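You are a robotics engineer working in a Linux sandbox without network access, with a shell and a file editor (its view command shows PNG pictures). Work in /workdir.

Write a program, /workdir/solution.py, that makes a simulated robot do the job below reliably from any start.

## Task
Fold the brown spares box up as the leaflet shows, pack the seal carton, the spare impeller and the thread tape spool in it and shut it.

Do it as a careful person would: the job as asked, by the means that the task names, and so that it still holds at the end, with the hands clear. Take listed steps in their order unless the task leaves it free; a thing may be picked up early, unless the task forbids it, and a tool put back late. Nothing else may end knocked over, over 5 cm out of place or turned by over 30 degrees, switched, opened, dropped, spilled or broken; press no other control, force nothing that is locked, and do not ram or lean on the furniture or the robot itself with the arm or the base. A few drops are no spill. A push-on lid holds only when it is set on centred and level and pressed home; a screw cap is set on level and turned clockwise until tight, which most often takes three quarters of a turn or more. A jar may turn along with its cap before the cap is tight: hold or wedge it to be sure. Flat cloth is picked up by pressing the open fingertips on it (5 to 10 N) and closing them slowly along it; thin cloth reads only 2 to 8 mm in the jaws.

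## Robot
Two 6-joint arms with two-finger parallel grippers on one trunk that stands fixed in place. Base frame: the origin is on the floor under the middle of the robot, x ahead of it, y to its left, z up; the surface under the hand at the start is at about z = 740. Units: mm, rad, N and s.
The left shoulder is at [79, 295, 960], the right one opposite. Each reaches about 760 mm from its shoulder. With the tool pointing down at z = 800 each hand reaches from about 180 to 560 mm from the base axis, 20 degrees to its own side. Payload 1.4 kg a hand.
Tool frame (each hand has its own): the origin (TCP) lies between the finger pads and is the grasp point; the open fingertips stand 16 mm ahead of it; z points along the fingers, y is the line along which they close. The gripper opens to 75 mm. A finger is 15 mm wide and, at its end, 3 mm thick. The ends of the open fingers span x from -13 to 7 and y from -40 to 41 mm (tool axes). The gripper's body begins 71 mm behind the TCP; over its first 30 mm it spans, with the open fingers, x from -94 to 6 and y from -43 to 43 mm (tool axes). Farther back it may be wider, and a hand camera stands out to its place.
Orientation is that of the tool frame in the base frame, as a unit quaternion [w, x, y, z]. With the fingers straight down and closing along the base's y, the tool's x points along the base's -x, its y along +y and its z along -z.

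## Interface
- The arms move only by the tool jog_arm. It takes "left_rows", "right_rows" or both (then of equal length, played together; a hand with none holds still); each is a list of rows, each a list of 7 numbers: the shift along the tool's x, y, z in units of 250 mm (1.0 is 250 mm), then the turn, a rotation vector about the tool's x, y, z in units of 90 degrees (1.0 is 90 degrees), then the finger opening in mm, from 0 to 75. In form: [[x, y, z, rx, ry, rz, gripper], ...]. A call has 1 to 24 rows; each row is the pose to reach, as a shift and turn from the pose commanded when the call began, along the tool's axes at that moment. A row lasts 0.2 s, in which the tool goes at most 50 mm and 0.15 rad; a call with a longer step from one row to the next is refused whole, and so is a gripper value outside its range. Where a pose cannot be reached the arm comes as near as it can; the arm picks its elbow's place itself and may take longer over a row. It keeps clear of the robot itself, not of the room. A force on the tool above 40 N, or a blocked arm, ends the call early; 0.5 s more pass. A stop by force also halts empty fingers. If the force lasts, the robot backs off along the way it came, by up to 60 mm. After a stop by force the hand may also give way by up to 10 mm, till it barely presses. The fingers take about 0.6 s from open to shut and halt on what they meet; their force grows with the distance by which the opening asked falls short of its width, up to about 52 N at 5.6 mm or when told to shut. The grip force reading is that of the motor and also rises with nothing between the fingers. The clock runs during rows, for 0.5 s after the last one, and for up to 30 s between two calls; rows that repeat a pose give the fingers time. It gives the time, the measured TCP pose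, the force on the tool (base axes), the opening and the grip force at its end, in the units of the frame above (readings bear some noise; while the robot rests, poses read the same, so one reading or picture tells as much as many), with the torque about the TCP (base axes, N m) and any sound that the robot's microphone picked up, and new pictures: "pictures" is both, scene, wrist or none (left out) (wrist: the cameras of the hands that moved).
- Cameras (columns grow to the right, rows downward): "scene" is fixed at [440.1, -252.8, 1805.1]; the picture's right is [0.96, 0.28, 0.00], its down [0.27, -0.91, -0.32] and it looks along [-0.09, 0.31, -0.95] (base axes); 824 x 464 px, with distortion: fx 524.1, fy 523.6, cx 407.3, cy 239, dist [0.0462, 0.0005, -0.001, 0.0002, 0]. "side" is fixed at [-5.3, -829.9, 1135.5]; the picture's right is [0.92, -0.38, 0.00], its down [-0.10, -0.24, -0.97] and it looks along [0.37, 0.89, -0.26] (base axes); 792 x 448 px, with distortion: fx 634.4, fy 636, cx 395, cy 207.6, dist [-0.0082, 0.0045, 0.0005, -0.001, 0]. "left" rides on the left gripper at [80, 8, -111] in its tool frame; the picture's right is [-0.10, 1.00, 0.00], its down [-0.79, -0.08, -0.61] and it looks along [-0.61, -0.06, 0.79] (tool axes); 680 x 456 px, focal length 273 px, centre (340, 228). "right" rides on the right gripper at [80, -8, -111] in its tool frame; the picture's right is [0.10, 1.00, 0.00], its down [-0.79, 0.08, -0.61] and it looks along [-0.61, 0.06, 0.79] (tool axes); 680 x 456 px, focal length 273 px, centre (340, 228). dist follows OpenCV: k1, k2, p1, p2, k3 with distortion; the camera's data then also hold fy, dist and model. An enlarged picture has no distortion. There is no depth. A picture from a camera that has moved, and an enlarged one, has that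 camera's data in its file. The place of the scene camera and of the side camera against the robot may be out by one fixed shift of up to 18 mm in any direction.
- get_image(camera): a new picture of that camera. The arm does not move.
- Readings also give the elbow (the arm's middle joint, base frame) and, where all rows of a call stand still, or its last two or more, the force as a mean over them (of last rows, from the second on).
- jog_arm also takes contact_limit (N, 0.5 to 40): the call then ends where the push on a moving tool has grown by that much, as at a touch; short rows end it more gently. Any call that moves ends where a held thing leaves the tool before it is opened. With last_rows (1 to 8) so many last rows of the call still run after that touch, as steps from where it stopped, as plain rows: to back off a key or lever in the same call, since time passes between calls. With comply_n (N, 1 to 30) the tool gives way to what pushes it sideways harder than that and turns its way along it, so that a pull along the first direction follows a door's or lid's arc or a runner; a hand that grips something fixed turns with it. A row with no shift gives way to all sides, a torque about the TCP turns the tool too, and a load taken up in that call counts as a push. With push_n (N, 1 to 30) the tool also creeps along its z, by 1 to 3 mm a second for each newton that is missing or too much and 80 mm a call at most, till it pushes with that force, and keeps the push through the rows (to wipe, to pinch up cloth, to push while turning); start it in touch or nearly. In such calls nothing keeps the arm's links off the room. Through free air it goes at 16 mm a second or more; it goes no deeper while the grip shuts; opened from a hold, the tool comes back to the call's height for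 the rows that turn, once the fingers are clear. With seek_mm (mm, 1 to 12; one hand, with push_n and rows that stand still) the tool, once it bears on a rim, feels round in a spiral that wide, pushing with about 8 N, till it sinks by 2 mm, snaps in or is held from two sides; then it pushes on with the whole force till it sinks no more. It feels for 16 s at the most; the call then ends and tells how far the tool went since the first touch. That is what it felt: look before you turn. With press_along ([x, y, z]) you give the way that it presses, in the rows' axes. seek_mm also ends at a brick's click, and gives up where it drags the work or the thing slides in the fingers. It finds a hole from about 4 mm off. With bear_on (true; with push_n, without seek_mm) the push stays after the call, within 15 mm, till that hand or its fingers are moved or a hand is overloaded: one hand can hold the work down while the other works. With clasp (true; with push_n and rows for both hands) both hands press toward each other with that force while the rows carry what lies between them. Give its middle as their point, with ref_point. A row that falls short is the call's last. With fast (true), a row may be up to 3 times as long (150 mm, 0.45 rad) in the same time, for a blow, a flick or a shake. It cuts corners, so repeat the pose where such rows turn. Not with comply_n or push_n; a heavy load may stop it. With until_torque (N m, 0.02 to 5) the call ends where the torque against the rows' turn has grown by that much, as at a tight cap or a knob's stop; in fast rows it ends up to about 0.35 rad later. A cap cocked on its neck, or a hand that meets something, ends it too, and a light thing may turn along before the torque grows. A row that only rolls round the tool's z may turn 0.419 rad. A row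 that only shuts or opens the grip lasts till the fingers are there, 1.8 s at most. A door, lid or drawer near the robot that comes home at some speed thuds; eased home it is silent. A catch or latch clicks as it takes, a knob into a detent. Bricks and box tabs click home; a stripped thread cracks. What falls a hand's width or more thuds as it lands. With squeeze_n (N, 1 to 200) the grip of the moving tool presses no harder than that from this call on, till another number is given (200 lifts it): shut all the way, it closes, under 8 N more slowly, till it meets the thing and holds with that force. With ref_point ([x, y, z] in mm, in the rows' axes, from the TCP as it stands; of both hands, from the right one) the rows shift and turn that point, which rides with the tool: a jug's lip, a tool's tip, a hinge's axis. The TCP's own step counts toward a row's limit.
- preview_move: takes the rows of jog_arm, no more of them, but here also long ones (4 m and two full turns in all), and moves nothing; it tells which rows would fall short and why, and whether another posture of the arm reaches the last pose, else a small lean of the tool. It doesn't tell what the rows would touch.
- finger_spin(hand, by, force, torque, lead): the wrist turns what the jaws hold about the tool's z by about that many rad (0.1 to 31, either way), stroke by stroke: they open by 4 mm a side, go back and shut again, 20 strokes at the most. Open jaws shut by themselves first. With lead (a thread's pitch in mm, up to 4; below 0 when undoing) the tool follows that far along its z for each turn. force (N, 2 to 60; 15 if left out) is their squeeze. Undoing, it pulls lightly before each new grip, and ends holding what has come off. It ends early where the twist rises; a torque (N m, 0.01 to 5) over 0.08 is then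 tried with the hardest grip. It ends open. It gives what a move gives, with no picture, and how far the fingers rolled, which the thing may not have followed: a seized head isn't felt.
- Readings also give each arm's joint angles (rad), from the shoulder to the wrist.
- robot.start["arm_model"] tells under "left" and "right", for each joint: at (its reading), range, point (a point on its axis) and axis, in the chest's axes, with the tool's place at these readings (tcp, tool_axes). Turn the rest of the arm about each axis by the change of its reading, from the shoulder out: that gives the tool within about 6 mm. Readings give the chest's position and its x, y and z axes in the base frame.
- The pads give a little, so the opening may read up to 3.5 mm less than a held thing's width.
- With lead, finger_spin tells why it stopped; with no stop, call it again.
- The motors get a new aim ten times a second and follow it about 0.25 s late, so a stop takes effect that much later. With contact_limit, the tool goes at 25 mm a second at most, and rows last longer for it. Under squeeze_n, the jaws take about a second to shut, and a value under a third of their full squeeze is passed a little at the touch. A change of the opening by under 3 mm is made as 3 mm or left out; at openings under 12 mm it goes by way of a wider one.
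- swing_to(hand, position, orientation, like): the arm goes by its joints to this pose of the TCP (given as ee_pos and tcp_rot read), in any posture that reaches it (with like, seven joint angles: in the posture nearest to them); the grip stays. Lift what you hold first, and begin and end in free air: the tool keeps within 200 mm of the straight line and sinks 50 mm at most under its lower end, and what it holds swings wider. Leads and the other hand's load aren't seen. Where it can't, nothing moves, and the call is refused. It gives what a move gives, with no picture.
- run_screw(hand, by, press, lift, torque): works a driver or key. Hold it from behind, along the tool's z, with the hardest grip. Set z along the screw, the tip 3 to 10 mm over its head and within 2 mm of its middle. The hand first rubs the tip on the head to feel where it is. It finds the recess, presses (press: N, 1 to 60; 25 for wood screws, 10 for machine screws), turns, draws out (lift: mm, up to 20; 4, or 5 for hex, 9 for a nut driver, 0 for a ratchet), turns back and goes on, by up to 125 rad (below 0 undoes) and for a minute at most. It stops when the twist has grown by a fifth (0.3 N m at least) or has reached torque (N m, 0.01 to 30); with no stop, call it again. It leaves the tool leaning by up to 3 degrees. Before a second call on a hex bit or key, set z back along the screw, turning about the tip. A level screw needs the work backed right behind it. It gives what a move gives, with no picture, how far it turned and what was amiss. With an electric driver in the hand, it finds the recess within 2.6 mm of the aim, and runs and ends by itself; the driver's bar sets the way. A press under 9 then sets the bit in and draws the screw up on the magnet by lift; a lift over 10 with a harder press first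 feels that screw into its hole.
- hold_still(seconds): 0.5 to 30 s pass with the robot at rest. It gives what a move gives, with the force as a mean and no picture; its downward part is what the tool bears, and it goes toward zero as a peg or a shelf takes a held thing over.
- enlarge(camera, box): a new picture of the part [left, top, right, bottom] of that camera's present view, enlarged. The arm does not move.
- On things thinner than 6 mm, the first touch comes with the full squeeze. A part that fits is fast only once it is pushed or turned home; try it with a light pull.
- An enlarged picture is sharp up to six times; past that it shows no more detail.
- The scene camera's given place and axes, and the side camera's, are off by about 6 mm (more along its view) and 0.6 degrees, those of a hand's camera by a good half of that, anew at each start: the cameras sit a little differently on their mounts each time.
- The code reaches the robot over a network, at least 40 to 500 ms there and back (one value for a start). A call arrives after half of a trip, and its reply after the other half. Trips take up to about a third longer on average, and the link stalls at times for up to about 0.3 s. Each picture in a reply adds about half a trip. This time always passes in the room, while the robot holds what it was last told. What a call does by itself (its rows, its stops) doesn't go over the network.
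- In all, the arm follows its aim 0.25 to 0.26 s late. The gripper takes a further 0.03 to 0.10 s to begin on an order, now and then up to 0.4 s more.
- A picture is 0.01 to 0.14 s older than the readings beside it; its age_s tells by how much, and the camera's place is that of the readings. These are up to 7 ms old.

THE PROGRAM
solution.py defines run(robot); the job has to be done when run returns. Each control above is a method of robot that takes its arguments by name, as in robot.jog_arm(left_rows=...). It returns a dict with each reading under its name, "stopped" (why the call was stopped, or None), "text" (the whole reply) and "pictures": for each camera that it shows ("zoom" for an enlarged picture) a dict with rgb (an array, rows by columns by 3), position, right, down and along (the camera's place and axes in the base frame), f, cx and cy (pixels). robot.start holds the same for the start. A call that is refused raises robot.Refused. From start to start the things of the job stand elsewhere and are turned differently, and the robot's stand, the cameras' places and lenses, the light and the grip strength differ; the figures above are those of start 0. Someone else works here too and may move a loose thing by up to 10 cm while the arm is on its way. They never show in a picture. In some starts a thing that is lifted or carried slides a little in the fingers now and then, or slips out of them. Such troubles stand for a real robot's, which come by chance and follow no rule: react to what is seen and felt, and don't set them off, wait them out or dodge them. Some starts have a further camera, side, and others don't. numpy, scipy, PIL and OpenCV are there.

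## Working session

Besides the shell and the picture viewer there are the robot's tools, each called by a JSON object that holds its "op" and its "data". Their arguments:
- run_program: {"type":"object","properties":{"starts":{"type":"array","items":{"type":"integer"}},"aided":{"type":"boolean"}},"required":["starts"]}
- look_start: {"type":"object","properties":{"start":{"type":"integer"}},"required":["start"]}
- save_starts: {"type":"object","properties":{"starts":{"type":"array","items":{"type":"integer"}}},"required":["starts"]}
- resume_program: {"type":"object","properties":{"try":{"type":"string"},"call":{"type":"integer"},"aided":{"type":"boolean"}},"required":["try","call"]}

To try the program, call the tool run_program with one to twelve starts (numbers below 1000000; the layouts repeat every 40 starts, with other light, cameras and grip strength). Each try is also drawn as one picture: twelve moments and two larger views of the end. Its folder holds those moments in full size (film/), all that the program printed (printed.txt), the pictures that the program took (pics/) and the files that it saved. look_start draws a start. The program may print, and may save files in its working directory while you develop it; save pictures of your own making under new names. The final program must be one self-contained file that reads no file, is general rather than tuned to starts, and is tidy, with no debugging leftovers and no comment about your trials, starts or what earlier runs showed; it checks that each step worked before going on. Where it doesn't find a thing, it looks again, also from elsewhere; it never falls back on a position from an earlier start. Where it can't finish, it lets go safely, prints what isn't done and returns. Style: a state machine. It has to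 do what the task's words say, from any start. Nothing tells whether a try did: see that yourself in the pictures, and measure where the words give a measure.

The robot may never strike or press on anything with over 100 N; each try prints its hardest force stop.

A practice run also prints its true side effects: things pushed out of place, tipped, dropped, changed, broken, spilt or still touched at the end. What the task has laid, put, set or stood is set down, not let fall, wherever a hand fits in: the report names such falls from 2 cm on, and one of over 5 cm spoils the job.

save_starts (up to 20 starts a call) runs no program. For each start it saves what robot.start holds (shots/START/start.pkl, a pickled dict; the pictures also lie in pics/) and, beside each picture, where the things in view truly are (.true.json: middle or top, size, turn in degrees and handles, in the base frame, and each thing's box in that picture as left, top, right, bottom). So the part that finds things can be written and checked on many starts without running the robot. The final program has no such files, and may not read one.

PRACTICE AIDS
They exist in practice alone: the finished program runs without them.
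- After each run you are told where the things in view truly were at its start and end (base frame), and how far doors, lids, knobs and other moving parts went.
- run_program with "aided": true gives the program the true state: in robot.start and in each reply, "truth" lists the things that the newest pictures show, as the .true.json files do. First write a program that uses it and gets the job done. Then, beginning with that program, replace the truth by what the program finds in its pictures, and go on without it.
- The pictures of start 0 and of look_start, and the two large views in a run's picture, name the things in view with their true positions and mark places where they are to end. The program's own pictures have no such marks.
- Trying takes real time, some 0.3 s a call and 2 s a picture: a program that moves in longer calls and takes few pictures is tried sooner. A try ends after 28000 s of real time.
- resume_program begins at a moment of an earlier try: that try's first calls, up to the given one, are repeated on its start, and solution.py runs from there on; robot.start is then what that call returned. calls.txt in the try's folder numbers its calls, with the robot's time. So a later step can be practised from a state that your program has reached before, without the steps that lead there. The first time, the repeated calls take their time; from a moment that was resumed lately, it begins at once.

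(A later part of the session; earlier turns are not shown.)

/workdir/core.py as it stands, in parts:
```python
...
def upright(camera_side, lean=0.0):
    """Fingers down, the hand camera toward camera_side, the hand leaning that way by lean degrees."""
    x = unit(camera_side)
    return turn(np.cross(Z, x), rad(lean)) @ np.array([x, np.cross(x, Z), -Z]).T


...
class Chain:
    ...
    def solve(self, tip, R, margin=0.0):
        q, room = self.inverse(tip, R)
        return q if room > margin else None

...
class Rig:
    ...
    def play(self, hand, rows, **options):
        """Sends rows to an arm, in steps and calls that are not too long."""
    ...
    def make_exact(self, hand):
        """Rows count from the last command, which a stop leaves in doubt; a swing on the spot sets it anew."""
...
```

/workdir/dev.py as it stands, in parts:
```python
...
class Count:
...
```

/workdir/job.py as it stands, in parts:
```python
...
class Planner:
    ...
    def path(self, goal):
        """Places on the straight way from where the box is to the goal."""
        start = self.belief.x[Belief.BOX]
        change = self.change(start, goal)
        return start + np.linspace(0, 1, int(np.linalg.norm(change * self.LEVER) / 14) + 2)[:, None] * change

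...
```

```bash
cd /workdir && sed -n 830,1229p job.py
```

```text
            self.belief.expect(4, **{way.name + ear: -11 for ear in 'FB'})
        self.measure(hand, 6, [{way.name: a} for a in (20, 40, 62)], **{way.name: springs_back_to(top) if held else 20})
        return held and top == way.top

    def lift_edge(self, hand, way):
        for _ in range(5):
            if way.width * sin(self.belief.angles()[way.name]) > 12.5:
                return
            self.pinch(hand, way)
        raise Trouble(f'the edge of panel {way.name} does not come up')

    def stand(self, names):
        """Stands up whichever of these panels is handiest; the first side may only be raised enough to turn the box by."""
        angles, tops = self.belief.angles(), [Swing.FULL] + [Swing.PART] * (not self.planner.standing_sides())
        hand, way, _ = self.prepare([(Swing if angles[name] > 17 else Stand)(name, side, lean, top) for name in names
                                     for side in (1, -1) for lean in (-12, 0, 12, 25, 35)
                                     for top in ([Swing.FLAP] if name == 'flap' else tops)])
        for _ in range(3):
            self.lift_edge(hand, way)
            if self.swing(hand, way):
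                return

    def lift_inner_wall(self):
        hand, way, _ = self.prepare([Pinch('I', side, lean) for side in (1, -1) for lean in (-12, 0, 12, 25, 35)])
        self.lift_edge(hand, way)

    def turn_an_ear(self, names):
        angles = self.belief.angles()
        spots = [('lid', 150), ('lid', 205)] + ([('F', -85), ('I', -150)] if angles['I'] < 5 else [('B', 100)])
        hand, way, hold = self.prepare([EarTurn(name, angles, flip, lean) for name in names for flip in (1, -1)
                                        for lean in (-12, 0, 12)], holds(*spots))
        self.rig.park(hand)
        self.hold(other(hand), hold)
        self.turn_ear(hand, way)
        self.let_go(other(hand), hold)

    def turn_ear(self, hand, way):
        rig, side = self.rig, way.name[0]
        self.approach(hand, way.first(40), 62)
        way.angles = self.belief.angles()
        start, rest = way.start(), springs_back_to(way.TOP)
        rig.move(hand, self.leg(way.first(), step=10), dict(grip=0, rows=7))
        rig.move(hand, self.leg(way.at(start), rows=2), *[self.leg(way.at(a)) for a in between(start, way.TOP, 5)])
        self.rig.dwell(12)
        self.note(' turned', hand=hand, truth=True)
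        rig.move(hand, *[self.leg(way.at(a)) for a in between(way.TOP, rest, 5)])
        rig.move(hand, dict(grip=24, rows=4), self.leg(way.at(rest, 40)), dict(grip=75, rows=2))
        self.measure(hand, 3, **{way.name: rest, side: way.SIDE})

    def raise_wall(self, hand, way):
        rig, path = self.rig, way.RISE.copy()
        self.approach(hand, way.on_edge(0, 45, path[0, 2], 25), 0)
        path[0, 1], inward = self.belief.angles()['T'] + self.belief.angles()['I'], self.belief.box()[0] @ Y
        rig.move(hand, self.leg(way.on_edge(*path[0, :3], 12), step=8), self.leg(way.on_edge(*path[0, :3]), step=4))
        rig.move(hand, *[self.leg(way.on_edge(*k[:3]), force=k[3] * inward - k[4] * Z) for k in filled_in(path, 5)])
        rig.dwell(6)
        rig.move(hand, self.leg(way.on_edge(65, 30, -15), force=0 * Z, step=8), self.leg(way.on_edge(50, 22, -15, 15), step=8),
                 self.leg(way.deep(52, 22, 80)), dict(grip=75, rows=2))
        self.belief.expect(1.5, T=2)
        self.measure(hand, F=50, I=22)

    def break_top(self, hand, way):
        rig, angles = self.rig, self.belief.angles()
        wall, top = angles['F'], angles['T'] + .88 * angles['I']
        self.approach(hand, way.deep(wall, top, 80), 40)
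        rig.move(hand, self.leg(way.deep(wall, top), step=10))
        rig.settle(hand)
        rig.move(hand, dict(grip=0, rows=7))
        self.note(' deep', self.belief.box()[0].T @ (rig.tip(hand)[0] - self.leg(way.deep(wall, top))['tip']), hand=hand, truth=True)
        legs = []
        for s in between(0, 1, .05):
            w, t = wall + s * (way.LOW - wall), top + s * (way.TOP - top)
            legs.append(self.leg(way.deep(w, t), force=min(2 + 10 * s, 6) * self.belief.box()[0] @ (sin(w) * way.out - cos(w) * Z)))
        rig.move(hand, *legs)
        self.rig.dwell(10)
        self.note(' top', hand=hand, truth=True)
        rig.move(hand, self.leg(way.deep(35, 60), force=0 * Z, step=3), dict(grip=36, rows=4), self.leg(way.deep(35, 62, 80)), dict(grip=75, rows=2))
        self.measure(hand, F=34, T=50, I=20)

    def tuck(self, hand, way):
        """Rolls the inner wall over and squeezes it against the front wall until its tabs click into their slots."""
        rig, self.rig.clicks = self.rig, 0
        self.approach(hand, way.behind(self.belief.angles()['F'], 10, 60), 75)
        wall, inward = self.belief.angles()['F'], self.belief.box()[0] @ Y
        rig.move(hand, self.leg(way.behind(wall, 10), step=10))
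        rig.settle(hand, 2)
        rig.move(hand, self.leg(way.behind(wall), step=4), *[
            self.leg(way.behind(a), force=min(1 + (a - wall) / 10, way.TUCK[0, 3]) * inward) for a in between(wall, 90, 5)])
        self.note(' up', self.belief.box()[0].T @ (rig.tip(hand)[0] - self.leg(way.behind(90))['tip']), hand=hand, truth=True)
        for stage in zip(way.TUCK, way.TUCK[1:]):
            rig.move(hand, *[self.leg(way.astride(*k[:3]), grip=k[2], force=k[3] * inward - k[4] * Z) for k in filled_in(stage, 6)])
        self.note(' roll', self.belief.box()[0].T @ (rig.tip(hand)[0] - self.leg(way.astride(*way.TUCK[-1, :3]))['tip']), hand=hand, truth=True)
        self.clamp(hand, way)

    def clamp(self, hand, way):
        """Squeezes the inner wall over its slots. The jaws then take a light hold; pressed down, they slip and drag the tabs in."""
        rig = self.rig
        rig.move(hand, self.leg(way.astride(9, 0, 12), grip=12, force=0 * Z, rows=10), dict(rows=2))
        self.note(' clamp', hand=hand, truth=True)
        for squeeze in (12, 18):
            if rig.clicks:
                break
            rig.move(hand, dict(grip=15, rows=3), self.leg(way.astride(16, 0, 12), rows=3), squeeze_n=200)
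            rig.move(hand, dict(grip=0, rows=7), squeeze_n=squeeze)
            for push in (16, 22, 26, 29, 32):
                if not rig.clicks:
                    rig.move(hand, dict(force=-push * Z), dict(rows=4))
            self.note(' drag', squeeze, rig.arms[hand].force[2], hand=hand, truth=True)
            rig.move(hand, dict(force=0 * Z))
        rig.move(hand, self.leg(way.pose(-3.5, 12, 0), grip=40 if rig.clicks else 75, rows=5), self.leg(way.pose(-3.5, 80, 0), step=10),
                 dict(grip=75, rows=2), squeeze_n=200)
        self.measure(hand, 1 if rig.clicks else 8, way.outcomes[-5:], **way.LOCKED)

    def roll(self):
        hand, way, hold = self.prepare([Roll(side, lean) for side in (1, -1) for lean in (0, 10)], holds(('B', 100), ('lid', 150)))
        self.rig.park(hand)
        self.hold(other(hand), hold)
        if self.belief.angles()['T'] < 35 and self.belief.angles()['F'] < 40:
            self.raise_wall(hand, way)
        if self.belief.angles()['T'] < 35 and self.belief.angles()['F'] > 35:
            self.break_top(hand, way)
        if self.belief.angles()['T'] > 35 and self.belief.angles()['F'] < 75:
            self.tuck(hand, way)
        if self.belief.angles()['F'] > 75 and not self.rig.clicks:
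            self.approach(hand, way.pose(-3.5, 80, 0), 75)
            self.rig.move(hand, self.leg(way.pose(-3.5, 9, 0), grip=36, step=10))
            self.clamp(hand, way)
        self.let_go(other(hand), hold)

    def grasp_wall(self, hand, way):
        self.approach(hand, way.pose(45), way.GAP)
        self.rig.move(hand, self.leg(way.pose(), step=10), dict(grip=0, rows=5))
        if not 6 < self.rig.arms[hand].gap < 14:
            raise Trouble('the front wall is not between the fingers')
        self.rig.move(hand, self.leg(way.pose(), force=-5 * Z))

    def release_wall(self, hand, way):
        self.rig.move(hand, dict(force=0 * Z), dict(grip=26, rows=4), self.leg(way.pose(32), step=12))

    def lift_lid(self):
        rig, angles = self.rig, self.belief.angles()
        hand, way, hold = self.prepare([Lift(name, angles, flip, lean) for name in ('LW', 'RW') for flip in (1, -1)
                                        for lean in (-35, -20, 0, 20, 35)], wall_grasps())
        self.rig.park(hand)
        self.grasp_wall(other(hand), hold)
        self.approach(hand, way.pose(40), way.GAP)
        way.angles, rest = self.belief.angles(), springs_back_to(way.TOP)
        rig.move(hand, self.leg(way.pose(), step=10), dict(grip=0, rows=5))
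        if not self.has_card(hand):
            raise Trouble('the wing is not between the fingers')
        rig.move(hand, *[self.leg(way.pose(B=a, lid=0)) for a in between(way.angles['B'], way.TOP, 4)])
        self.rig.dwell(10)
        self.note(' lifted', hand=hand, truth=True)
        rig.move(hand, *[self.leg(way.pose(B=a, lid=0)) for a in between(way.TOP, rest, 4)])
        rig.move(hand, dict(grip=24, rows=4), self.leg(way.pose(40, B=rest)), dict(grip=75, rows=2))
        self.release_wall(other(hand), hold)
        self.measure(hand, B=rest, lid=0)

    def push_lid(self, hand, way, path):
        """Gives how far the fingertips end from where they should, in the box frame."""
        Rb = self.belief.box()[0]
        for a, b in zip(path, path[1:]):
            steps = np.linspace(a, b, int(np.abs(np.subtract(b, a) / [5, 5, 5, 7]).max()) + 2)[1:]
            self.rig.move(hand, *[self.leg(way.at(*k), grip=k[3], force=Rb @ way.push(*k), point=way.rear * k[3] / 2 * Y) for k in steps])
            self.note(' lid', b, Rb.T @ (self.rig.tip(hand)[0] - self.leg(way.at(*b))['tip']), hand=hand, truth=True)
        return Rb.T @ (self.rig.tip(hand)[0] - self.leg(way.at(*path[-1]))['tip'])

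    def push_lid_upright(self):
        """One hand holds the front wall while the other pushes the back wall and the lid up against the ears."""
        rig, angles = self.rig, self.belief.angles()
        hand, way, hold = self.prepare([Shut(angles, side, lean, u) for side in (1, -1) for u in (-25, 0, 25) for lean in (-12, 0, 12, 25)], wall_grasps())
        rig.park(hand)
        self.grasp_wall(other(hand), hold)
        self.approach(hand, way.at(*way.start, 70), 75)
        angles = self.belief.angles()
        start = np.array([angles['B'], angles['lid'], -35, 75])
        rig.move(hand, self.leg(way.at(*start - [3, 0, 0, 0]), step=10))
        self.push_lid(hand, way, [start, *way.RAISE[1:]])
        rig.dwell(5)
        return hand, way, hold

    def raise_back_wall(self):
        hand, way, hold = self.push_lid_upright()
        rest = (44, 0, -35, 75)
        self.push_lid(hand, way, [*way.RAISE[:0:-1], rest])
        self.rig.move(hand, self.leg(way.at(*rest, 70), force=0 * Z, step=10))
        self.release_wall(other(hand), hold)
        self.measure(hand, B=48, lid=0)

    def pack(self, part):
        rig, scout, carrier = self.rig, self.scout, self.carrier

        def takes(hand, lean):
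            return carrier.takes(hand, part, part.place, [lean], carrier.trees(hand, part))

        others = cKDTree(np.vstack([[0, 0, 1e3]] + [p.points(p.spot) - BENCH * Z for p in scout.parts if p.spot is not None]))
        hands = {lean: [hand for hand in HANDS if takes(hand, lean)] for lean in (0, 15, 24)}
        ways = [Put(part, direction, lean, hands[lean], others) for lean in hands if hands[lean]
                for direction in range(0, 360, 15 if part.is_round else 180)]
        ways = [way for way in ways if way.fits]
        if not ways:
            return carrier.move_aside(part) or carrier.pull(part)
        hand, way, _ = self.prepare(ways)
        place, take = part.place, next(iter(takes(hand, way.take.lean)), None)
        if take is None:
            return None
        carrier.pick(hand, part, take)
        try:
            self.approach(hand, way.pose(way.ABOVE), 0)
        except Trouble:
            carrier.set_down(hand, part, take, place)
            raise
        carrier.still_holds(hand, part)
        rig.move(hand, self.leg(way.pose(way.ABOVE - 6)), self.leg(way.pose(30), step=8))
        rig.settle(hand)
        rig.move(hand, self.leg(way.pose(5), step=6), self.leg(way.pose(4, way.final), step=3))
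        rig.settle(hand, 2)
        rig.move(hand, self.leg(way.pose(-1, way.final), step=3))
        self.note(' put', part.name, way.final, hand=hand, truth=True)
        carrier.release(hand, way.gap, way.ABOVE)
        rig.move(hand, dict(grip=75, rows=2))
        R, t = self.belief.box()
        scout.put_down(part, (R @ way.final + t) * [1, 1, 0] + self.belief.x[Belief.BOX][2] * Z, way.final)
        if part not in scout.spot_parts(rig.glance(hand)):
            scout.put_down(part, None)
        self.note(' packed', part.name, part.spot, truth=True)

    def shut(self):
        rig = self.rig
        hand, way, hold = self.push_lid_upright()
        path = way.CLOSE.copy()
        too_high = self.push_lid(hand, way, path[:4])[2]        # then the jaws lie nearer to the crease and have to shut further
        path[4:7, 3] = np.clip(path[3, 3] - 1.3 * too_high - 2 * self.planner.failures(hand, way), 22, path[3, 3])
        self.push_lid(hand, way, path[3:5])
        self.release_wall(other(hand), hold)
        rig.park(other(hand))
        if self.push_lid(hand, way, path[4:7])[2] > 6:
            self.push_lid(hand, way, path[6:3:-1])
            raise Trouble('the flap does not go in')
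        self.push_lid(hand, way, path[6:9])
        self.press_lid(hand, way)

    def press_lid(self, hand, way):
        """Holds the lid down for a while, so that its creases take a set."""
        rig, down = self.rig, way.CLOSE[-1]
        self.push_lid(hand, way, way.CLOSE[-2:])
        rig.move(hand, self.leg(way.at(*down), force=-8 * Z))
        rig.dwell(15)
        self.note(' pressed', hand=hand, truth=True)
        rig.move(hand, dict(force=0 * Z, rows=3), self.leg(way.at(*down, 12), step=2), self.leg(way.at(*down, 70), grip=75, step=6))
        self.measure(hand, 3, way.outcomes[-3:-1], **way.SHUT)

    def shut_fully(self):
        hand, way, _ = self.prepare([PressShut(self.belief.angles(), side, lean, 0) for side in (1, -1) for lean in (-12, 0, 12, 25)])
        self.approach(hand, way.at(*way.CLOSE[-2], 50), 75)
        self.press_lid(hand, way)


# ---------------------------------------------------------------- the state machine

class State(Enum):
    SURVEY = 'finding the blank and the parts'
    SIDES = 'standing the sides up'
    BACK_EARS = 'turning the back ears in'
    FRONT_EARS = 'turning the front ears in'
    FRONT_WALL = 'rolling the front wall over the ears'
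    WINGS = 'folding the wings and the flap'
    BACK_WALL = 'raising the back wall'
    PACK = 'packing the parts'
    SHUT = 'shutting the lid'
    RECOVER = 'letting go and looking anew'
    DONE = 'done'


class Job:
    """Each state checks whether its step is done and passes on, or else has a go at it and stays."""

    GOES = 14       # in any one state

    def __init__(self, robot):
        self.rig = Rig(robot)
        self.belief, self.scout = self.rig.belief, Scout(self.rig)
        self.folder = Folder(self.rig, self.scout)
        self.state = self.interrupted = State.SURVEY
        self.goes = Counter()

    def run(self):
        while self.state is not State.DONE:
            self.goes[self.state] += 1
            if self.goes[self.state] > self.GOES * (2 if self.state is State.RECOVER else 1):
                return self.give_up()
            try:
                self.state = getattr(self, self.state.name.lower())()
            except (Trouble, self.rig.robot.Refused) as trouble:
                print(f'While {self.state.value}: {trouble}.')
                if self.state is not State.RECOVER:
                    self.interrupted = self.state
                    self.folder.planner.note_failure()
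                self.state = State.RECOVER
        print('The box is folded, packed and shut.')

    def short_of(self, **angles):
        return [name for name, angle in angles.items() if self.belief.angles()[name] < angle]

    def survey(self):
        self.scout.survey()
        return State.SIDES

    def sides(self):
        names = self.short_of(L=83, R=83)
        if not names:
            return State.BACK_EARS
        self.folder.stand(names)
        return State.SIDES

    def back_ears(self):
        names = self.short_of(LB=76, RB=76)
        if not names:
            return State.FRONT_EARS
        self.folder.turn_an_ear(names)
        return State.BACK_EARS

    def front_ears(self):
        names = self.short_of(LF=76, RF=76)
        if not names:
            return State.FRONT_WALL
        if len(names) == 2 and self.short_of(I=14):     # later the ears would be in the hand's way
            self.folder.lift_inner_wall()
        else:
            self.folder.turn_an_ear(names)
        return State.FRONT_EARS

    def front_wall(self):
        if self.rig.clicks and not self.short_of(F=82):
            self.belief.expect(.5, **Roll.LOCKED, L=89.7, R=89.7, LF=89.6, RF=89.6)
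            return State.WINGS
        self.folder.roll()
        return State.FRONT_WALL

    def wings(self):
        names = self.short_of(LW=82, RW=82, flap=62)
        if not names:
            return State.BACK_WALL
        self.folder.stand(names)
        return State.WINGS

    def back_wall(self):
        if self.short_of(B=14):
            self.folder.lift_lid()
        elif self.short_of(B=36):
            self.folder.raise_back_wall()
        else:
            return State.PACK
        return State.BACK_WALL

    def pack(self):
        for part in self.scout.parts:
            self.scout.locate(part)
            if part.spot is None:
                self.folder.pack(part)
                return State.PACK
        self.scout.count_packed()
        return State.PACK if any(part.spot is None for part in self.scout.parts) else State.SHUT

    def shut(self):
        if any(part.spot is None for part in self.scout.parts):
            return State.PACK
        if self.short_of(B=78, lid=74):
            self.folder.shut()
            return State.SHUT
        if self.short_of(B=83, lid=88):
            self.folder.shut_fully()
            return State.SHUT
        for hand in HANDS:
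            self.rig.park(hand)
        return State.DONE

    def let_go(self):
        last = self.rig.last_moved
        for hand in (last, other(last)):
            self.rig.back_off(hand)
        for hand in (last, other(last)):
            self.rig.park(hand)

    def recover(self):
        self.let_go()
        if self.interrupted is not State.SURVEY:
            self.scout.look_round(self.folder.outcomes)
        return self.interrupted

    def give_up(self):
        with suppress(Trouble, self.rig.robot.Refused):
            self.let_go()
        steps = list(State)[:-2]
        first = steps.index(self.interrupted if self.state is State.RECOVER else self.state)
        print('Not done:', '; '.join(state.value for state in steps[first:]))


def run(robot):
    Job(robot).run()
```

```bash
cd /workdir && cat sv.py && cat jd.py dev.py stub.py build.py exp_pinch.py
```

```text
from itertools import islice
from core import *

# ---------------------------------------------------------------- the bench, the leaflet and the parts

BENCH_SIZE = 620, 1192
LEAFLET = np.array([(x, 192 * t, 265 * t) for x in range(-210, 211, 14) for t in np.linspace(0, 1, 24)])


def bench_colour(view, belief):
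    """Redness, blueness and brightness of the bench round the box."""
    ring = np.array([(r * np.cos(a), r * np.sin(a), 0) for r in (190, 240, 290) for a in np.arange(0, 6.28, .05)]) + belief.box()[1]
    u, v = np.clip(view.pixels(ring, *belief.camera(view)), 0, np.array(view.red.shape[::-1]) - 1).astype(int).T
    colours = np.c_[view.red[v, u], view.blue[v, u], view.light[v, u]][(view.hidden[v, u] == 0) & (view.card[v, u] < 0)]
    greenest = np.argsort(colours[:, 0] + colours[:, 1])
    return np.median(colours[greenest[:len(greenest) // 2]], 0)


def find_bench(view, belief, colour):
    """The least and the greatest x and y of the bench's free top."""
    xs, ys = np.arange(40, 800, 4.), np.arange(-800, 960, 4.)
    ground = np.stack(np.meshgrid(xs, ys, BENCH, indexing='ij'), -1)[:, :, 0]
    alike = (np.hypot(view.red - colour[0], view.blue - colour[1]) < .065) & (abs(view.light - colour[2]) < .6)
    evidence = np.where((view.card > 0) | (view.hidden > 0), 0, 2. * alike - 1)
    evidence = map_coordinates(evidence, view.pixels(ground, *belief.camera(view)).transpose(2, 0, 1)[::-1], order=0)
    front = np.argmax(np.cumsum(evidence[xs < 450][::-1, abs(ys - 50) < 400].mean(1))[::-1])
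    length, rim = BENCH_SIZE[1] // 4, -np.ones(10)
    fit = np.convolve(np.minimum(evidence[front + 8:front + 110].mean(0), .1), np.r_[2 * rim, np.ones(length), 2 * rim], 'valid')
    corner = np.array([xs[front], ys[np.argmax(fit) + len(rim)]])
    return np.array([corner, corner + BENCH_SIZE])


def find_leaflet(view, belief, colour):
    """Points on the leaflet, which leans back from its foot."""
    evidence = np.clip((view.light - colour[2] + 3 * (view.red - colour[0]) - .27) / .1, -1, 1) * (view.card < 0)
    rim = [(x, 192 * t, 265 * t) for x in (-232, 232) for t in np.linspace(0, 1, 12)] + [(x, -20, 0) for x in range(-210, 211, 14)]
    place = view.match(evidence, LEAFLET[::7], rim, np.array([640, 150, -np.pi / 2]), (200, 360, rad(48)), (20, 5), *belief.camera(view))
    return LEAFLET @ turn(Z, place[2]).T + [*place[:2], BENCH]


def circle(radius, height):
    return [(radius * np.cos(a), radius * np.sin(a), height) for a in np.arange(20) * np.pi / 10]


class Part:
    """A thing to be packed. The jaws close along its y; its place is its x, y and yaw."""

    name, corners, slot, is_round = '', None, None, True

    def __init__(self):
        self.place, self.moved_aside = None, False
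        self.spot = None        # its place in the box frame, once it is packed
        self.corners = np.array(self.corners, float)
        self.width, self.height = np.ptp(self.corners[:, 1:], axis=0)
        footprint = fill(outline_of(self.corners)[:, :2], 6)
        self.body = np.vstack([np.insert(footprint, 2, z, axis=1) for z in np.linspace(0, self.height, 4)])

    def coloured(self, view):
        """Where a picture has this part's colours."""
        raise NotImplementedError

    def points(self, place, shape=None):
        return (self.body if shape is None else shape) @ turn(Z, place[2]).T + [*place[:2], BENCH + CARD * (self.spot is not None)]

    def outline(self, view, camera, place):
        return cv2.convexHull(view.pixels(self.points(place, self.corners), *camera).clip(-3e3, 3e3).astype('f4'))[:, 0]

    def share_shown(self, view, camera, mask):
        """How much of the part shows in its colours where it is expected."""
        inside = cv2.fillConvexPoly(np.zeros_like(view.hidden), self.outline(view, camera, self.place).round().astype('i4'), 1) > 0
        return (mask & inside).sum() / (inside.sum() + 50)

    def find(self, view, camera, bounds, mask, screened):
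        """The part's place in a picture, or None."""
        against = np.where(screened, 0, np.where(view.card > 0, .3, 1)).astype('f4')
        _, labels, stats, middles = cv2.connectedComponentsWithStats(cv2.morphologyEx(mask.astype('u1'), cv2.MORPH_CLOSE, np.ones((3, 3))))
        best = .55, None
        for label in 1 + np.flatnonzero(stats[1:, 4] > 40):
            place = np.array([*view.on_plane(middles[label], BENCH + self.height / 2, *camera)[:2], 0])
            if (place[:2] > bounds[0] - 20).all() and (place[:2] < bounds[1] + 20).all():
                score, place = self.fit(view, camera, (mask & (labels == label)) - against, place)
                expected = self.place is not None and np.linalg.norm(place[:2] - self.place[:2]) < 25
                best = max(best, (score + .3 * (expected and score > .55), place), key=lambda entry: entry[0])
        return best[1]

    def fit(self, view, camera, evidence, place):
        """Lays the part's outline over a patch of its colour; gives how well they agree, and the place."""
        hull = self.outline(view, camera, place)
        size = np.ptp(hull, axis=0).max()
        if not (.25 < (evidence > 0).sum() / (cv2.contourArea(hull) + 1) < 1.6 and size < 300):
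            return 0, place
        scale, corner = 60 / size, hull.mean(0) - size
        patch = cv2.warpAffine(evidence, np.c_[scale * np.eye(2), -scale * corner], (120, 120))

        def inside(place):
            corners = np.round((self.outline(view, camera, place) - corner) * scale * 16).astype('i4')
            return cv2.fillConvexPoly(np.zeros((120, 120), 'u1'), corners, 1, shift=4) > 0

        def best_of(places):
            return max(places, key=lambda place: patch[inside(place)].sum())

        moves = np.eye(3)[:2] if self.is_round else np.diag([1, 1, .04])
        for step in (6, 4, 3, 2, 2, 1, 1, .5, .5):
            if step > 2 and not self.is_round:
                place = best_of([place + yaw * Z for yaw in rad(np.arange(-90, 90, 10))])
            for move in moves:
                place = best_of([place + k * step * move for k in (0, -1, 1, -2, 2)])
        covered = inside(place)
        hits, misses, spilt = patch[covered].clip(0).sum(), -patch[covered].clip(None, 0).sum(), patch[~covered].clip(0).sum()
        return hits / (hits + misses + spilt + 1) * (hits > .4 * covered.sum()), place


class Carton(Part):
    name, slot, is_round = 'seal carton', (-53, -4), False
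    corners = list(product((-20, 20), (-27.5, 27.5), (0, 24)))

    def coloured(self, view):
        return (view.blue > .12) & (view.blue - view.red > .24)


class Impeller(Part):
    name, slot = 'spare impeller', (-3, 28)
    corners = circle(26, 0) + circle(25, 11) + circle(7, 22)

    def coloured(self, view):
        return view.red > .42


class Spool(Part):
    name, slot = 'thread tape spool', (46, -14)
    corners = circle(27, 0) + circle(27, 18)

    def coloured(self, view):
        around = cv2.morphologyEx(view.light, cv2.MORPH_OPEN, np.ones((21, 21) if view.camera == 'scene' else (71, 71)))
        white = (view.light > np.maximum(around + .33, np.median(view.light[view.hidden == 0]) + .27)) & (abs(view.red - view.blue) < .27)
        return white | (view.red < -.33) & (view.blue < -.17)


class Scout:
    """Finds the bench and what is on it."""

    def __init__(self, rig):
        self.rig, self.belief = rig, rig.belief
        self.bench, self.parts = None, [Impeller(), Carton(), Spool()]

    def survey(self):
        for hand in HANDS:
            self.rig.park(hand)
        view = self.rig.overview()
        self.belief.x[Belief.BOX] = 440, 100, 0
        if not self.belief.find_box(view, (220, 360, np.pi), (20, 8, 3)):
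            raise Trouble('the blank is not to be seen')
        self.map_bench(view)
        for hand in HANDS:      # the hands' cameras also tell how the scene camera is off
            any(self.belief.explain([glance]) > .8 for glance in self.box_views(hand))
            self.rig.park(hand)
        self.belief.see_box(view)
        self.map_bench(view)
        for part in self.parts:
            self.locate(part)

    def map_bench(self, view):
        colour = bench_colour(view, self.belief)
        leaflet = self.rig.obstacles['leaflet'] = find_leaflet(view, self.belief, colour)
        view.hide(leaflet[::3], *self.belief.camera(view), 20)
        self.bench = find_bench(view, self.belief, colour)
        walls = shell([*self.bench[0] - 20, BENCH], [*self.bench[1] + 10, BENCH + 360], 14)
        self.rig.obstacles['walls'] = walls[(walls[:, :2] > self.bench[1] + 9).any(1)]
        self.spot_parts(view)

    def walls_in_front(self, view, camera):
        """Where a picture shows the outsides of the box's panels."""
        (R, t), walls = self.belief.box(), np.zeros_like(view.hidden)
        for name, (Rp, tp) in panel_poses(self.belief.angles()).items():
            if (camera[0] - t - R @ tp) @ R @ Rp[:, 2] < 0:
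                corners = (np.insert(PANELS[name][3], 2, 0, axis=1) @ Rp.T + tp) @ R.T + t
                cv2.fillPoly(walls, [view.pixels(corners, *camera).clip(-3e3, 3e3).astype('i4')], 1)
        return walls > 0

    def spot_parts(self, view):
        """Notes the places of those parts that a picture shows, and gives these parts."""
        camera, (R, t), yaw, seen = self.belief.camera(view), self.belief.box(), self.belief.x[Belief.BOX][2], []
        view.hide(self.rig.obstacles['leaflet'], *camera, 20)
        masks = [part.coloured(view) & (view.hidden == 0) for part in self.parts]
        screened = np.any([*masks, view.hidden > 0, self.walls_in_front(view, camera)], 0)
        for part, mask in zip(self.parts, masks):
            if part.spot is not None:
                part.place = np.array([*(R[:2, :2] @ part.spot[:2] + t[:2]), part.spot[2] + yaw])
                share = part.share_shown(view, camera, mask)
                if share > .12 and (share < .6 or view.camera not in HANDS):     # it is there, but does not show its exact place
                    seen.append(part)
                    continue
            place = part.find(view, camera, self.bench, mask, screened)
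            if place is None:
                continue
            if part.place is not None:      # of the yaws that look alike, the nearest
                place[2] = part.place[2] + (not part.is_round) * ((place[2] - part.place[2] + np.pi / 2) % np.pi - np.pi / 2)
            spot = np.array([*(place[:2] - t[:2]) @ R[:2, :2], place[2] - yaw])
            self.put_down(part, place, spot if self.belief.angles()['F'] > 80 and (abs(spot[:2]) < (80, 60)).all() else None)
            seen.append(part)
        return seen

    def put_down(self, part, place, spot=None):
        """Notes where a part lies: on the bench, in the box, or, with no place, nowhere that is known."""
        part.place, part.spot = place, spot
        self.rig.obstacles.pop(part.name, None)
        if place is not None and spot is None:
            self.rig.obstacles[part.name] = part.points(place)

    def viewpoints(self, hand, target):
        """Takes a hand to one pose after the other from which its camera sees a point of the bench."""
        chain = self.rig.arms[hand].chain
        self.rig.park(other(hand))
        for swerve, back, up in ((0, 60, 160), (40, 110, 150), (-40, 110, 150), (0, 220, 200), (0, 60, 230)):
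            away = (chain.foot - target) * [1, 1, 0]
            back, away = max(back, np.linalg.norm(away) - 430), turn(Z, rad(swerve)) @ unit(away)
            tip, R = (target + back * away) * [1, 1, 0] + (BENCH + up) * Z, upright(away, np.clip((back - 130) / 8, 0, 20))
            q = chain.solve(tip, R, .05)
            if q is not None and self.rig.clearance(hand, q, 75, self.rig.surroundings(hand)) > 30:
                with suppress(Trouble):
                    self.rig.travel(hand, tip, R, 75)
                    yield self.rig.glance(hand)

    def nearer_hand(self, point):
        return min(HANDS, key=lambda hand: np.linalg.norm(self.rig.arms[hand].chain.foot - point))

    def box_views(self, hand):
        R, t = self.belief.box()
        return self.viewpoints(hand, t + 30 * R[:, 1])

    def look_round(self, outcomes):
        """Finds the box and the angles of its creases anew, from above and from both sides."""
        bent = {name: angle for name, angle in self.belief.angles().items() if abs(angle) > 8 or any(name in known for known in outcomes)}
        guesses, views = [{**bent, **outcome} for outcome in ({}, *outcomes)], [self.rig.overview()]
        self.belief.box_nudged()
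        self.belief.explain(views, guesses)
        for hand in HANDS:
            views += islice(self.box_views(hand), 1)
        self.belief.box_nudged(2, 1)
        if self.belief.explain(views, guesses, 1) < .5:
            raise Trouble('the box is not to be made out')

    def count_packed(self):
        """Looks into the open box; a part that is not to be seen there has to be searched for."""
        missing = set(self.parts) - set(self.spot_parts(self.rig.overview()))
        for hand in HANDS:
            views = self.viewpoints(hand, self.belief.box()[1])
            while missing and (view := next(views, None)):
                missing -= set(self.spot_parts(view))
        for part in missing:
            self.put_down(part, None)

    def locate(self, part):
        """Searches the bench and the box for a part whose place is not known."""
        if part.place is not None:
            return
        for hand in HANDS:
            self.rig.park(hand)
        if part in self.spot_parts(self.rig.overview()):
            return
        targets = [self.belief.box()[1]] + [np.array([*self.bench[0] + (x, y), BENCH]) for y in (160, 420, 700, 980) for x in (130, 380)]
        for count, target in product((1, 3), targets):
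            if any(part in self.spot_parts(view) for view in islice(self.viewpoints(self.nearer_hand(target), target), count)):
                return
        raise Trouble(f'the {part.name} is not to be seen')
import sys; sys.path.insert(0,'/workdir')
from dev import *
import job,time
from job import *
def hook(J,d):
    def note(*a,hand=None,truth=False):
        if a==('SAVE',):
            if DUMP[0]: d.save(); print('SAVE',J.rig.robot.n)
            return
        t=' '.join(str(round(x,2) if isinstance(x,float) else x) for x in a)
        d.say(t,hand) if truth and d.aided else print(t)
    Folder.note=Carrier.note=staticmethod(note)
def start(robot,name=None,aided=True,dump=True):
    """name: pickle file of a saved Job"""
    DUMP[0]=dump and type(robot).__name__!='Fake'
    if name is None: J=Job(Count(robot)); extra=None
    else:
        J,n,extra=pickle.load(open(name if '/' in name else glob.glob(f'/workdir/runs/{name[:3]}_start{name.split("_")[1]}/s{name.split("_")[2]}.pkl')[0],'rb')); J.rig.robot=Count(robot,n)
        if type(robot).__name__=='Fake':
            for h,a in J.rig.arms.items(): robot.cmd[h]=a.command; robot.q[h]=a.q; robot.g[h]=a.gap
    for k in('chosen','failed'): J.folder.planner.__dict__.setdefault(k,[])
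    d=Dev(J.rig,aided and 'truth' in robot.start); hook(J,d)
    if extra: d.ang={**extra[0],**d.ang}; d.th={**extra[1],**d.th}; d.said=extra[2]
    def save():
        r=J.rig; rob=r.robot; r.robot=None; r.reply={k:v for k,v in r.reply.items() if k!='pictures'}; p=J.folder.planner; keep=p.field,p.things; p.field=p.things=p.grid=None
        pickle.dump((J,rob.n,(d.ang,d.th,d.said)),open(f's{rob.n}.pkl','wb')); r.robot=rob; p.field,p.things=keep
    for st in State:
        def wrap(fn,st=st):
            def g(self):
                b=self.belief.x[Belief.BOX]; print(f'== {st.name} call {self.rig.robot.n} t={self.rig.reply["time"]:.0f} box ({b[0]:.0f},{b[1]:.0f},{deg(b[2]):.0f})')
                if DUMP[0]: self.goes[st]-=1; save(); self.goes[st]+=1
                if STOP[0] and STOP[0](self): raise Halt
                return fn(self)
            g.orig=fn; return g
        k=st.name.lower()
        if hasattr(Job,k): fn=getattr(Job,k); setattr(Job,k,wrap(getattr(fn,'orig',fn)))
    d.save=save
    return J,d
STOP=[None]
class Halt(Exception): pass
def go(J):
    if type(J.rig.robot.robot).__name__=='Fake':
        try: J.run()
        except Halt: print('halted')
        return
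    import contextlib,traceback
    with open('log.txt','w',buffering=1) as f,contextlib.redirect_stdout(f):
        try: J.run()
        except Halt: print('halted')
        except Exception: print('CRASH',traceback.format_exc())
    L=open('log.txt').read().split('\n')
    print('\n'.join(l[:110] for l in L if l.startswith(('While','Not done','The box is','CRASH')))[-700:])
from core import *
import pickle,glob
np.set_printoptions(precision=1,suppress=True,linewidth=200)
SH={'left side':'L','right side':'R','front wall':'F','wall top':'T','inner wall':'I','back wall':'B','lid':'lid','lid flap':'flap','left front ear':'LF','right front ear':'RF','left back ear':'LB','right back ear':'RB','left lid wing':'LW','right lid wing':'RW'}
def things(r):
    t=r['truth']; t=t['things'] if isinstance(t,dict) else t
    return {x['name']:x for x in t}
class Dev:
    """truth helpers"""
    def __init__(s,rig,aided=True): s.rig=rig; s.ang={}; s.said={}; s.n=0; s.th={}; s.cams={}; s.aided=aided
    def upd(s):
        for cam in('scene','side'):
            try: r=s.rig.robot.get_image(camera=cam)
            except Exception: continue
            s.cams[cam]=r['pictures'][cam]; d=things(r); s.th.update(d)
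            for n,x in d.items():
                if 'now' in x and n[17:] in SH: s.ang[SH[n[17:]]]=round(x['now'],1)
    def loc(s,p): Rb,tb=s.rig.belief.box(); return Rb.T@(p-tb)
    def say(s,t,h=None,pic=None):
        s.upd(); Rb,tb=s.rig.belief.box()
        for n in('seal carton','spare impeller','thread tape spool'):
            if n in s.th and n in t: x=s.th[n]; t+=f" true {x['centre']} yaw {x['yaw']} tilt {x['tilt']} inbox {s.loc(np.array(x['centre']))}"
        ch={k:v for k,v in s.ang.items() if abs(v-s.said.get(k,0))>.9}; s.said.update(ch); b=s.th['brown spares box']; Rb=s.rig.belief.box()[0]
        a=s.rig.arms.get(h); snd=[l for l in s.rig.reply['text'].split('\n') if 'sound' in l or 'heard' in l]
        print(t,ch,[int(x) for x in b['centre'][:2]],b['yaw'],*(['tilt',b['tilt'],b['centre'][2]] if b['tilt'] else []),*([f"{s.loc(s.rig.tip(h)[0])} F{Rb.T@a.felt} g{a.gap}/{a.squeeze}"] if h else []),*([f'hold {s.rig.arms[other(h)].felt[2]}'] if h and s.rig.arms[other(h)].force.any() else []))
        if pic: s.pic(*pic)
    def pic(s,at=(0,0,30),half=130,cam='side'):
        Rb,tb=s.rig.belief.box(); P=s.cams[cam]; d=Rb@np.array(at,float)+tb-P['position']; z=d@P['along']; u=P['cx']+P['f']*(d@P['right'])/z; v=P['cy']+P['f']*(d@P['down'])/z
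        w=half*P['f']/z; H,W=P['rgb'].shape[:2]; hh=w*H/W; u=np.clip(u,w,W-w); v=np.clip(v,hh,H-hh)
        r=s.rig.robot.enlarge(camera=cam,box=[int(u-w),int(v-hh),int(u+w),int(v+hh)]); cv2.imwrite(f'e{s.n:02d}_{cam}.png',r['pictures']['zoom']['rgb'][...,::-1]); s.n+=1
    def fit(s,v=None):
        v=v or s.rig.last_view; im=np.clip(v.rgb[...,::-1]*(110/v.rgb.mean())**.7,0,255).astype('u1'); im[v.hidden>0]//=2
        if hasattr(v,'fit'):
            for u,g in zip(*v.fit[1:]): cv2.circle(im,tuple(u.round().astype(int).tolist()),1,(0,255,255) if g else (0,0,255),-1)
        cv2.imwrite(f'e{s.n:02d}_fit.png',im); s.n+=1
    def seed(s):
        b=s.th['brown spares box']; B=s.rig.belief; B.renew(B.BOX,[*b['centre'][:2],rad(b['yaw'])],[2,2,.01]); B.expect(.5,**s.ang)
        for n in('seal carton','spare impeller','thread tape spool'):
            if n in s.th: s.rig.obstacles[n]=shell([-28,-28,-12],[28,28,12])+s.th[n]['centre']
    def leaflet(s,c,yaw): P=shell([-210,-96,-133],[210,96,133],8); P=np.array([(x,-96+192*t,-133+266*t) for x in range(-210,211,14) for t in np.linspace(0,1,24)]); s.rig.obstacles['leaflet']=P@turn(Z,rad(yaw)).T+c
    def save(s,name):
        r=s.rig; print('SAVE',name,'call',r.robot.n); rob=r.robot; r.robot=None; lv=r.__dict__.pop('last_view',None); rp=r.reply; r.reply={k:v for k,v in rp.items() if k!='pictures'}
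        pickle.dump((r,rob.n,s.ang,s.th,s.said),open(f'/workdir/state/{name}.pkl','wb')); r.robot=rob; r.last_view=lv
class Count:
    def __init__(s,robot,n=0): s.robot=robot; s.n=n; s.start=robot.start; s.Refused=robot.Refused
    def __getattr__(s,k):
        f=getattr(s.robot,k)
        def g(**kw):
            s.n+=1; r=f(**kw)
            odd=[l for l in r.get('text','').split('\n') if l and not l.startswith(('left_','right_','chest','time','left joints','right joints','stops so far'))] if k not in('get_image','enlarge') and type(s.robot).__name__!='Fake' else []
            if odd: print('  #',s.n,' | '.join(odd)[:260])
            return r
        return g
_see=Belief.see_box; _n=[0]
def see_box(self,view,*a,**k):
    before=pickle.dumps(self); f=_see(self,view,*a,**k)
    if DUMP[0] and getattr(view,'dumped',0)==0:
        view.dumped=1; v=object.__new__(View); v.__dict__={k:x for k,x in view.__dict__.items() if k not in('brown','red','light','blue','card','fit')}
        if f<.9: pickle.dump((before,v,f),open(f'look{_n[0]:03d}{"" if f else "X"}.pkl','wb')); print(f'  (look{_n[0]:03d} {view.camera} {f:.2f})')
        _n[0]+=1
    return f
DUMP=[False]; Belief.see_box=see_box
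def load_look(fn):
    b,v,f=pickle.load(open(fn,'rb')); w=View(dict(rgb=v.rgb,right=v.axes[0],down=v.axes[1],along=v.axes[2],position=v.place,f=1,cx=0,cy=0),v.camera); w.__dict__.update(v.__dict__); remask(w); return pickle.loads(b),w,f
def draw(v):
    im=np.clip(v.rgb[...,::-1]*(110/v.rgb.mean())**.7,0,255).astype('u1'); im[v.hidden>0]//=2
    if hasattr(v,'fit'):
        for u,g in zip(*v.fit[1:]): cv2.circle(im,tuple(u.round().astype(int).tolist()),1,(0,255,255) if g else (0,0,255),-1)
    return im

def remask(v,gap=None):
    pass

_settle=Rig.settle
def settle(self,hand,*a,**k):
    arm=self.arms[hand]; n=self.robot.n; e=lambda: self.tip(hand)[0]-arm.chain.tip(self.aim(hand))[0]
    e0=e(); _settle(self,hand,*a,**k)
    if DUMP[0] and np.linalg.norm(e())>1.6: print('  settle',e0,'->',e(),self.robot.n-n,'calls; trim',arm.trim*1e3)
Rig.settle=settle
import sys; sys.path.insert(0,'/workdir')
from jd import *
def run(robot):
    J,d=start(robot); J.GOES=7
    go(J)
"""python build.py -> final.py (one file); python build.py s also copies it to solution.py"""
import re,sys,ast,shutil
HEAD='''"""Folds the spares box, packs the three parts in it and shuts it.

The arms are soft and their readings are off, so a Kalman filter keeps track of the joints' offsets, the cameras'
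mounts, the box's place and its creases from the card's outline in the pictures. For each step a planner picks a
hand, a grasp and a place for the box. A state machine takes the steps in the leaflet's order and checks each one.
"""
import re
from collections import Counter
from contextlib import suppress
from enum import Enum
from itertools import compress, islice, product

import cv2
import numpy as np
from scipy.ndimage import distance_transform_edt, map_coordinates
from scipy.sparse import csr_matrix
from scipy.sparse.csgraph import dijkstra
from scipy.spatial import cKDTree
from scipy.spatial.transform import Rotation
'''
def body(fn):
    L=open(fn).read().split('\n'); i=max(k for k,l in enumerate(L) if l.startswith(('import ','from ')))
    return '\n'.join(L[i+1:]).strip('\n')
s=HEAD+'\n'+'\n\n\n'.join(body(f) for f in('core.py','sv.py','job.py'))+'\n'
s=s.replace("    def note(self, *args, **options):\n        pass\n\n","")
s='\n'.join(l for l in s.split('\n') if not re.match(r'\s*(self\.note\(|self\.label \+?= |view\.fit = )',l) and not l.endswith('# dev'))
assert 'note(' not in s.replace('note_failure(','') and '.label' not in s
ast.parse(s); open('final.py','w').write(s); print(len(s.split('\n')),'lines')
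if 's' in sys.argv: shutil.copy('final.py','solution.py')
import sys; sys.path.insert(0,'/workdir')
from jd import *
def trial(J,d,hand,way,P,S,steep,pull=2,lim=10,top=9):
    f=J.folder; rig=J.rig; arm=rig.arms[hand]; width=way.width; tilt=-4; middle=width+5-37.5
    def M():
        m=arm.moment-np.cross(TIP*arm.pose[1][:,2]/1000,arm.felt); return float(round(-m@J.belief.box()[0]@way.axis,2))
    def rolled(tilt,gap):
        pose=way.pose(mid-gap/2,3,tilt,-gap/2); return f.leg(pose,force=-16*Z,point=-way.outer*gap/2*Y)
    J.belief.box_nudged(); f.approach(hand,way.pose(middle,30,tilt),75)
    rig.move(hand,f.leg(way.pose(middle,8,tilt)),f.leg(way.pose(middle,-1.5,tilt),step=3))
    rig.move(hand,f.leg(way.pose(middle,1,tilt),force=-16*Z))
    for count in range(16):
        ob=M()<=-.3
        if count and not ob: break
        tilt+=.5 if ob else -2
        rig.move(hand,f.leg(way.pose(middle,1,tilt),rows=2))
    ms=[M()]; lv=tilt
    tilt-=.5*(M()>.1)+steep*.4
    rig.move(hand,f.leg(way.pose(middle,1,tilt),grip=width+14,force=-P*Z,rows=2))
    tilt-=steep*.6
    rig.move(hand,f.leg(way.pose(middle,1,tilt),grip=width+9,rows=2)); ms.append(M())
    rig.move(hand,dict(grip=width-lim,rows=8),squeeze_n=S); ms.append(M())
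    gap=arm.gap; sq=arm.squeeze; mid=(d.loc(rig.tip(hand)[0])-way.origin)@way.out; m0=mid; mid=mid-pull if pull<9 else middle
    rig.move(hand,*[rolled(t,gap) for t in between(tilt,top,3)])
    d.upd(); a=d.ang[way.name]
    print(f'P{P} S{S} st{steep} pull{pull} lv{lv}',*ms,f'| g{gap}/{sq} outer {m0+gap/2:.1f} ->',arm.gap,arm.squeeze,'ANG',a,*d.th['brown spares box']['centre'][:2])
    rig.move(hand,*[rolled(t,gap) for t in between(top,-3,5)]); arm.grip=arm.gap
    rig.move(hand,dict(grip=75,force=0*Z,rows=3),f.leg(way.pose(middle,20,-4)),squeeze_n=200)
    if a>2: rig.move(hand,f.leg(way.pose(5,20,-4)),f.leg(way.pose(5,1,-4),step=4),dict(force=-5*Z,rows=4),dict(force=0*Z),f.leg(way.pose(5,25,-4)))
```

```bash
cd /workdir
cat > solution.py <<'E'
import sys; sys.path.insert(0,'/workdir')
from jd import *
def run(robot):
    rig=Rig(Count(robot)); h='right'; arm=rig.arms[h]
    q0=arm.chain.solve(np.array([420,-300,900.]),upright(-X))
    def goto(q):
        a=rig.aim(h); path=np.linspace(a,q,int(np.abs(q-a).max()/.08)+2)[1:]
        try: rig.play(h,[rig.row(h,k,30,0*Z,np.zeros(3)) for k in list(path)+[q,q]])
        except Trouble as t: print(t); rig.make_exact(h)
        print('want',deg(q),'err',deg(arm.q-q))
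    rig.make_exact(h); goto(q0)
    for j,vals in((5,(95,105,111,116,-100,-110,-116)),(3,(78,84,87)),(4,(160,170,20,8))):
        for v in vals:
            q=q0.copy(); q[j]=rad(v); goto(q)
        goto(q0)
E
grep -n "turned\|plan" runs/080_start1/log.txt | head -20; grep -n "turned\|plan" runs/080_start2/log.txt | head -20
```

```text
3:plan left ('L', 1, 35, 0, 104) None
13:plan left ('L', 1, 35, 0, 149) None
19:plan left ('R', -1, 12, 0, 149) None
26:plan left ('RB', 1, -12) ('I', -150, 60, -15)
27: turned {'R': 86.7, 'RB': 141.6} [383, 79] 43.0 [61.3 31.5 40.3] F[1.  0.8 0.3] g2.2/51.9 hold 10.4
32:plan left ('LB', -1, 0) ('I', -150, 300, 20)
33: turned {'LB': 147.7} [411, 100] 14.0 [-68.2  29.5  39.1] F[ 0.5 -0.4 -1.2] g2.2/52.1 hold 11.7
37:plan left ('I', 1, 25, 0) None
42:plan right ('I', 1, 25, 0) None
46:plan right ('LF', 1, 0) ('lid', 150, 180, 0)
47: turned {'L': 88.3, 'LF': 147.1, 'B': 1.1} [412, 97] 14.0 tilt 1 743.0 [-69.8 -30.3  38.4] F[ 1.8  0.2 -0.2] g2.2/51.7 hold 11.4
52:plan right ('RF', -1, -12) ('lid', 150, 210, 0)
53: turned {'R': 86.7, 'RF': 147.5} [376, 63] -6.0 [ 65.3 -27.1  40.4] F[-0.6 -0.6  0.9] g2.0/51.5 hold 11.3
57:plan right ('F', 1, 10, 0) ('lid', 150, 180, 0)
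64:plan right ('F', 1, 10, 0) ('lid', 150, 210, 0)
79:plan right ('F', 1, 10, 0) ('lid', 150, 210, 0)
90:plan right ('F', 1, 10, 0) ('lid', 150, 210, 0)
100:plan right ('F', 1, 10, 0) ('lid', 150, 210, 0)
110:plan right ('F', 1, 10, 0) ('lid', 150, 210, 0)
119:plan right ('F', 1, 10, 0) ('lid', 150, 210, 0)
3:plan left ('L', 1, 35, 0, 149) None
11:plan left ('R', -1, 12, 0, 149) None
33:plan left ('R', -1, 12, 0, 149) None
38:plan left ('R', -1, 25, 0, 149) None
52:plan left ('R', -1, 12, 0, 149) None
60:plan left ('RB', 1, -12) ('I', -150, 90, 0)
61: turned {'F': -1.3, 'R': 82.1, 'RB': 134.0} [362, 36] 46.0 [50.1 34.4 38.9] F[-0.7 -0.3  1.5] g2.5/53.4 hold 11.6
68:plan left ('LB', -1, 0) ('I', -150, 300, 20)
69: turned {'LB': 147.8, 'F': -1.2} [408, 115] 15.0 [-65.4  27.5  39.1] F[ 0.7 -1.   0.6] g2.2/52.8 hold 11.3
73:plan left ('I', 1, 25, 0) None
87:plan left ('I', 1, 12, 0) None
91:plan right ('LF', 1, -12) ('lid', 150, 180, 0)
92: turned {'L': 86.9, 'LF': 148.1, 'B': -1.6, 'lid': 1.1} [404, 148] 16.0 [-66.6 -26.6  36.7] F[ 1.4  1.6 -1. ] g2.2/53.0 hold 10.4
97:plan right ('RF', -1, -12) ('lid', 150, 210, 0)
98: turned {'lid': 0.0, 'R': 86.9, 'RB': 78.6, 'RF': 147.4} [365, 79] -4.0 [ 64.7 -30.1  38.4] F[-1.6 -1.5 -0.7] g2.2/53.3 hold 10.3
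106:plan right ('F', 1, 10, 0) ('lid', 150, 180, 0)
120:plan left ('flap', -1, 0, 0, 124) None
129:plan left ('RW', -1, 12, 0, 149) None
139:plan left ('LW', 1, 0, 0, 149) None
148:plan left ('RW', 1, 35) ('wall', -45, -1, 36)
```

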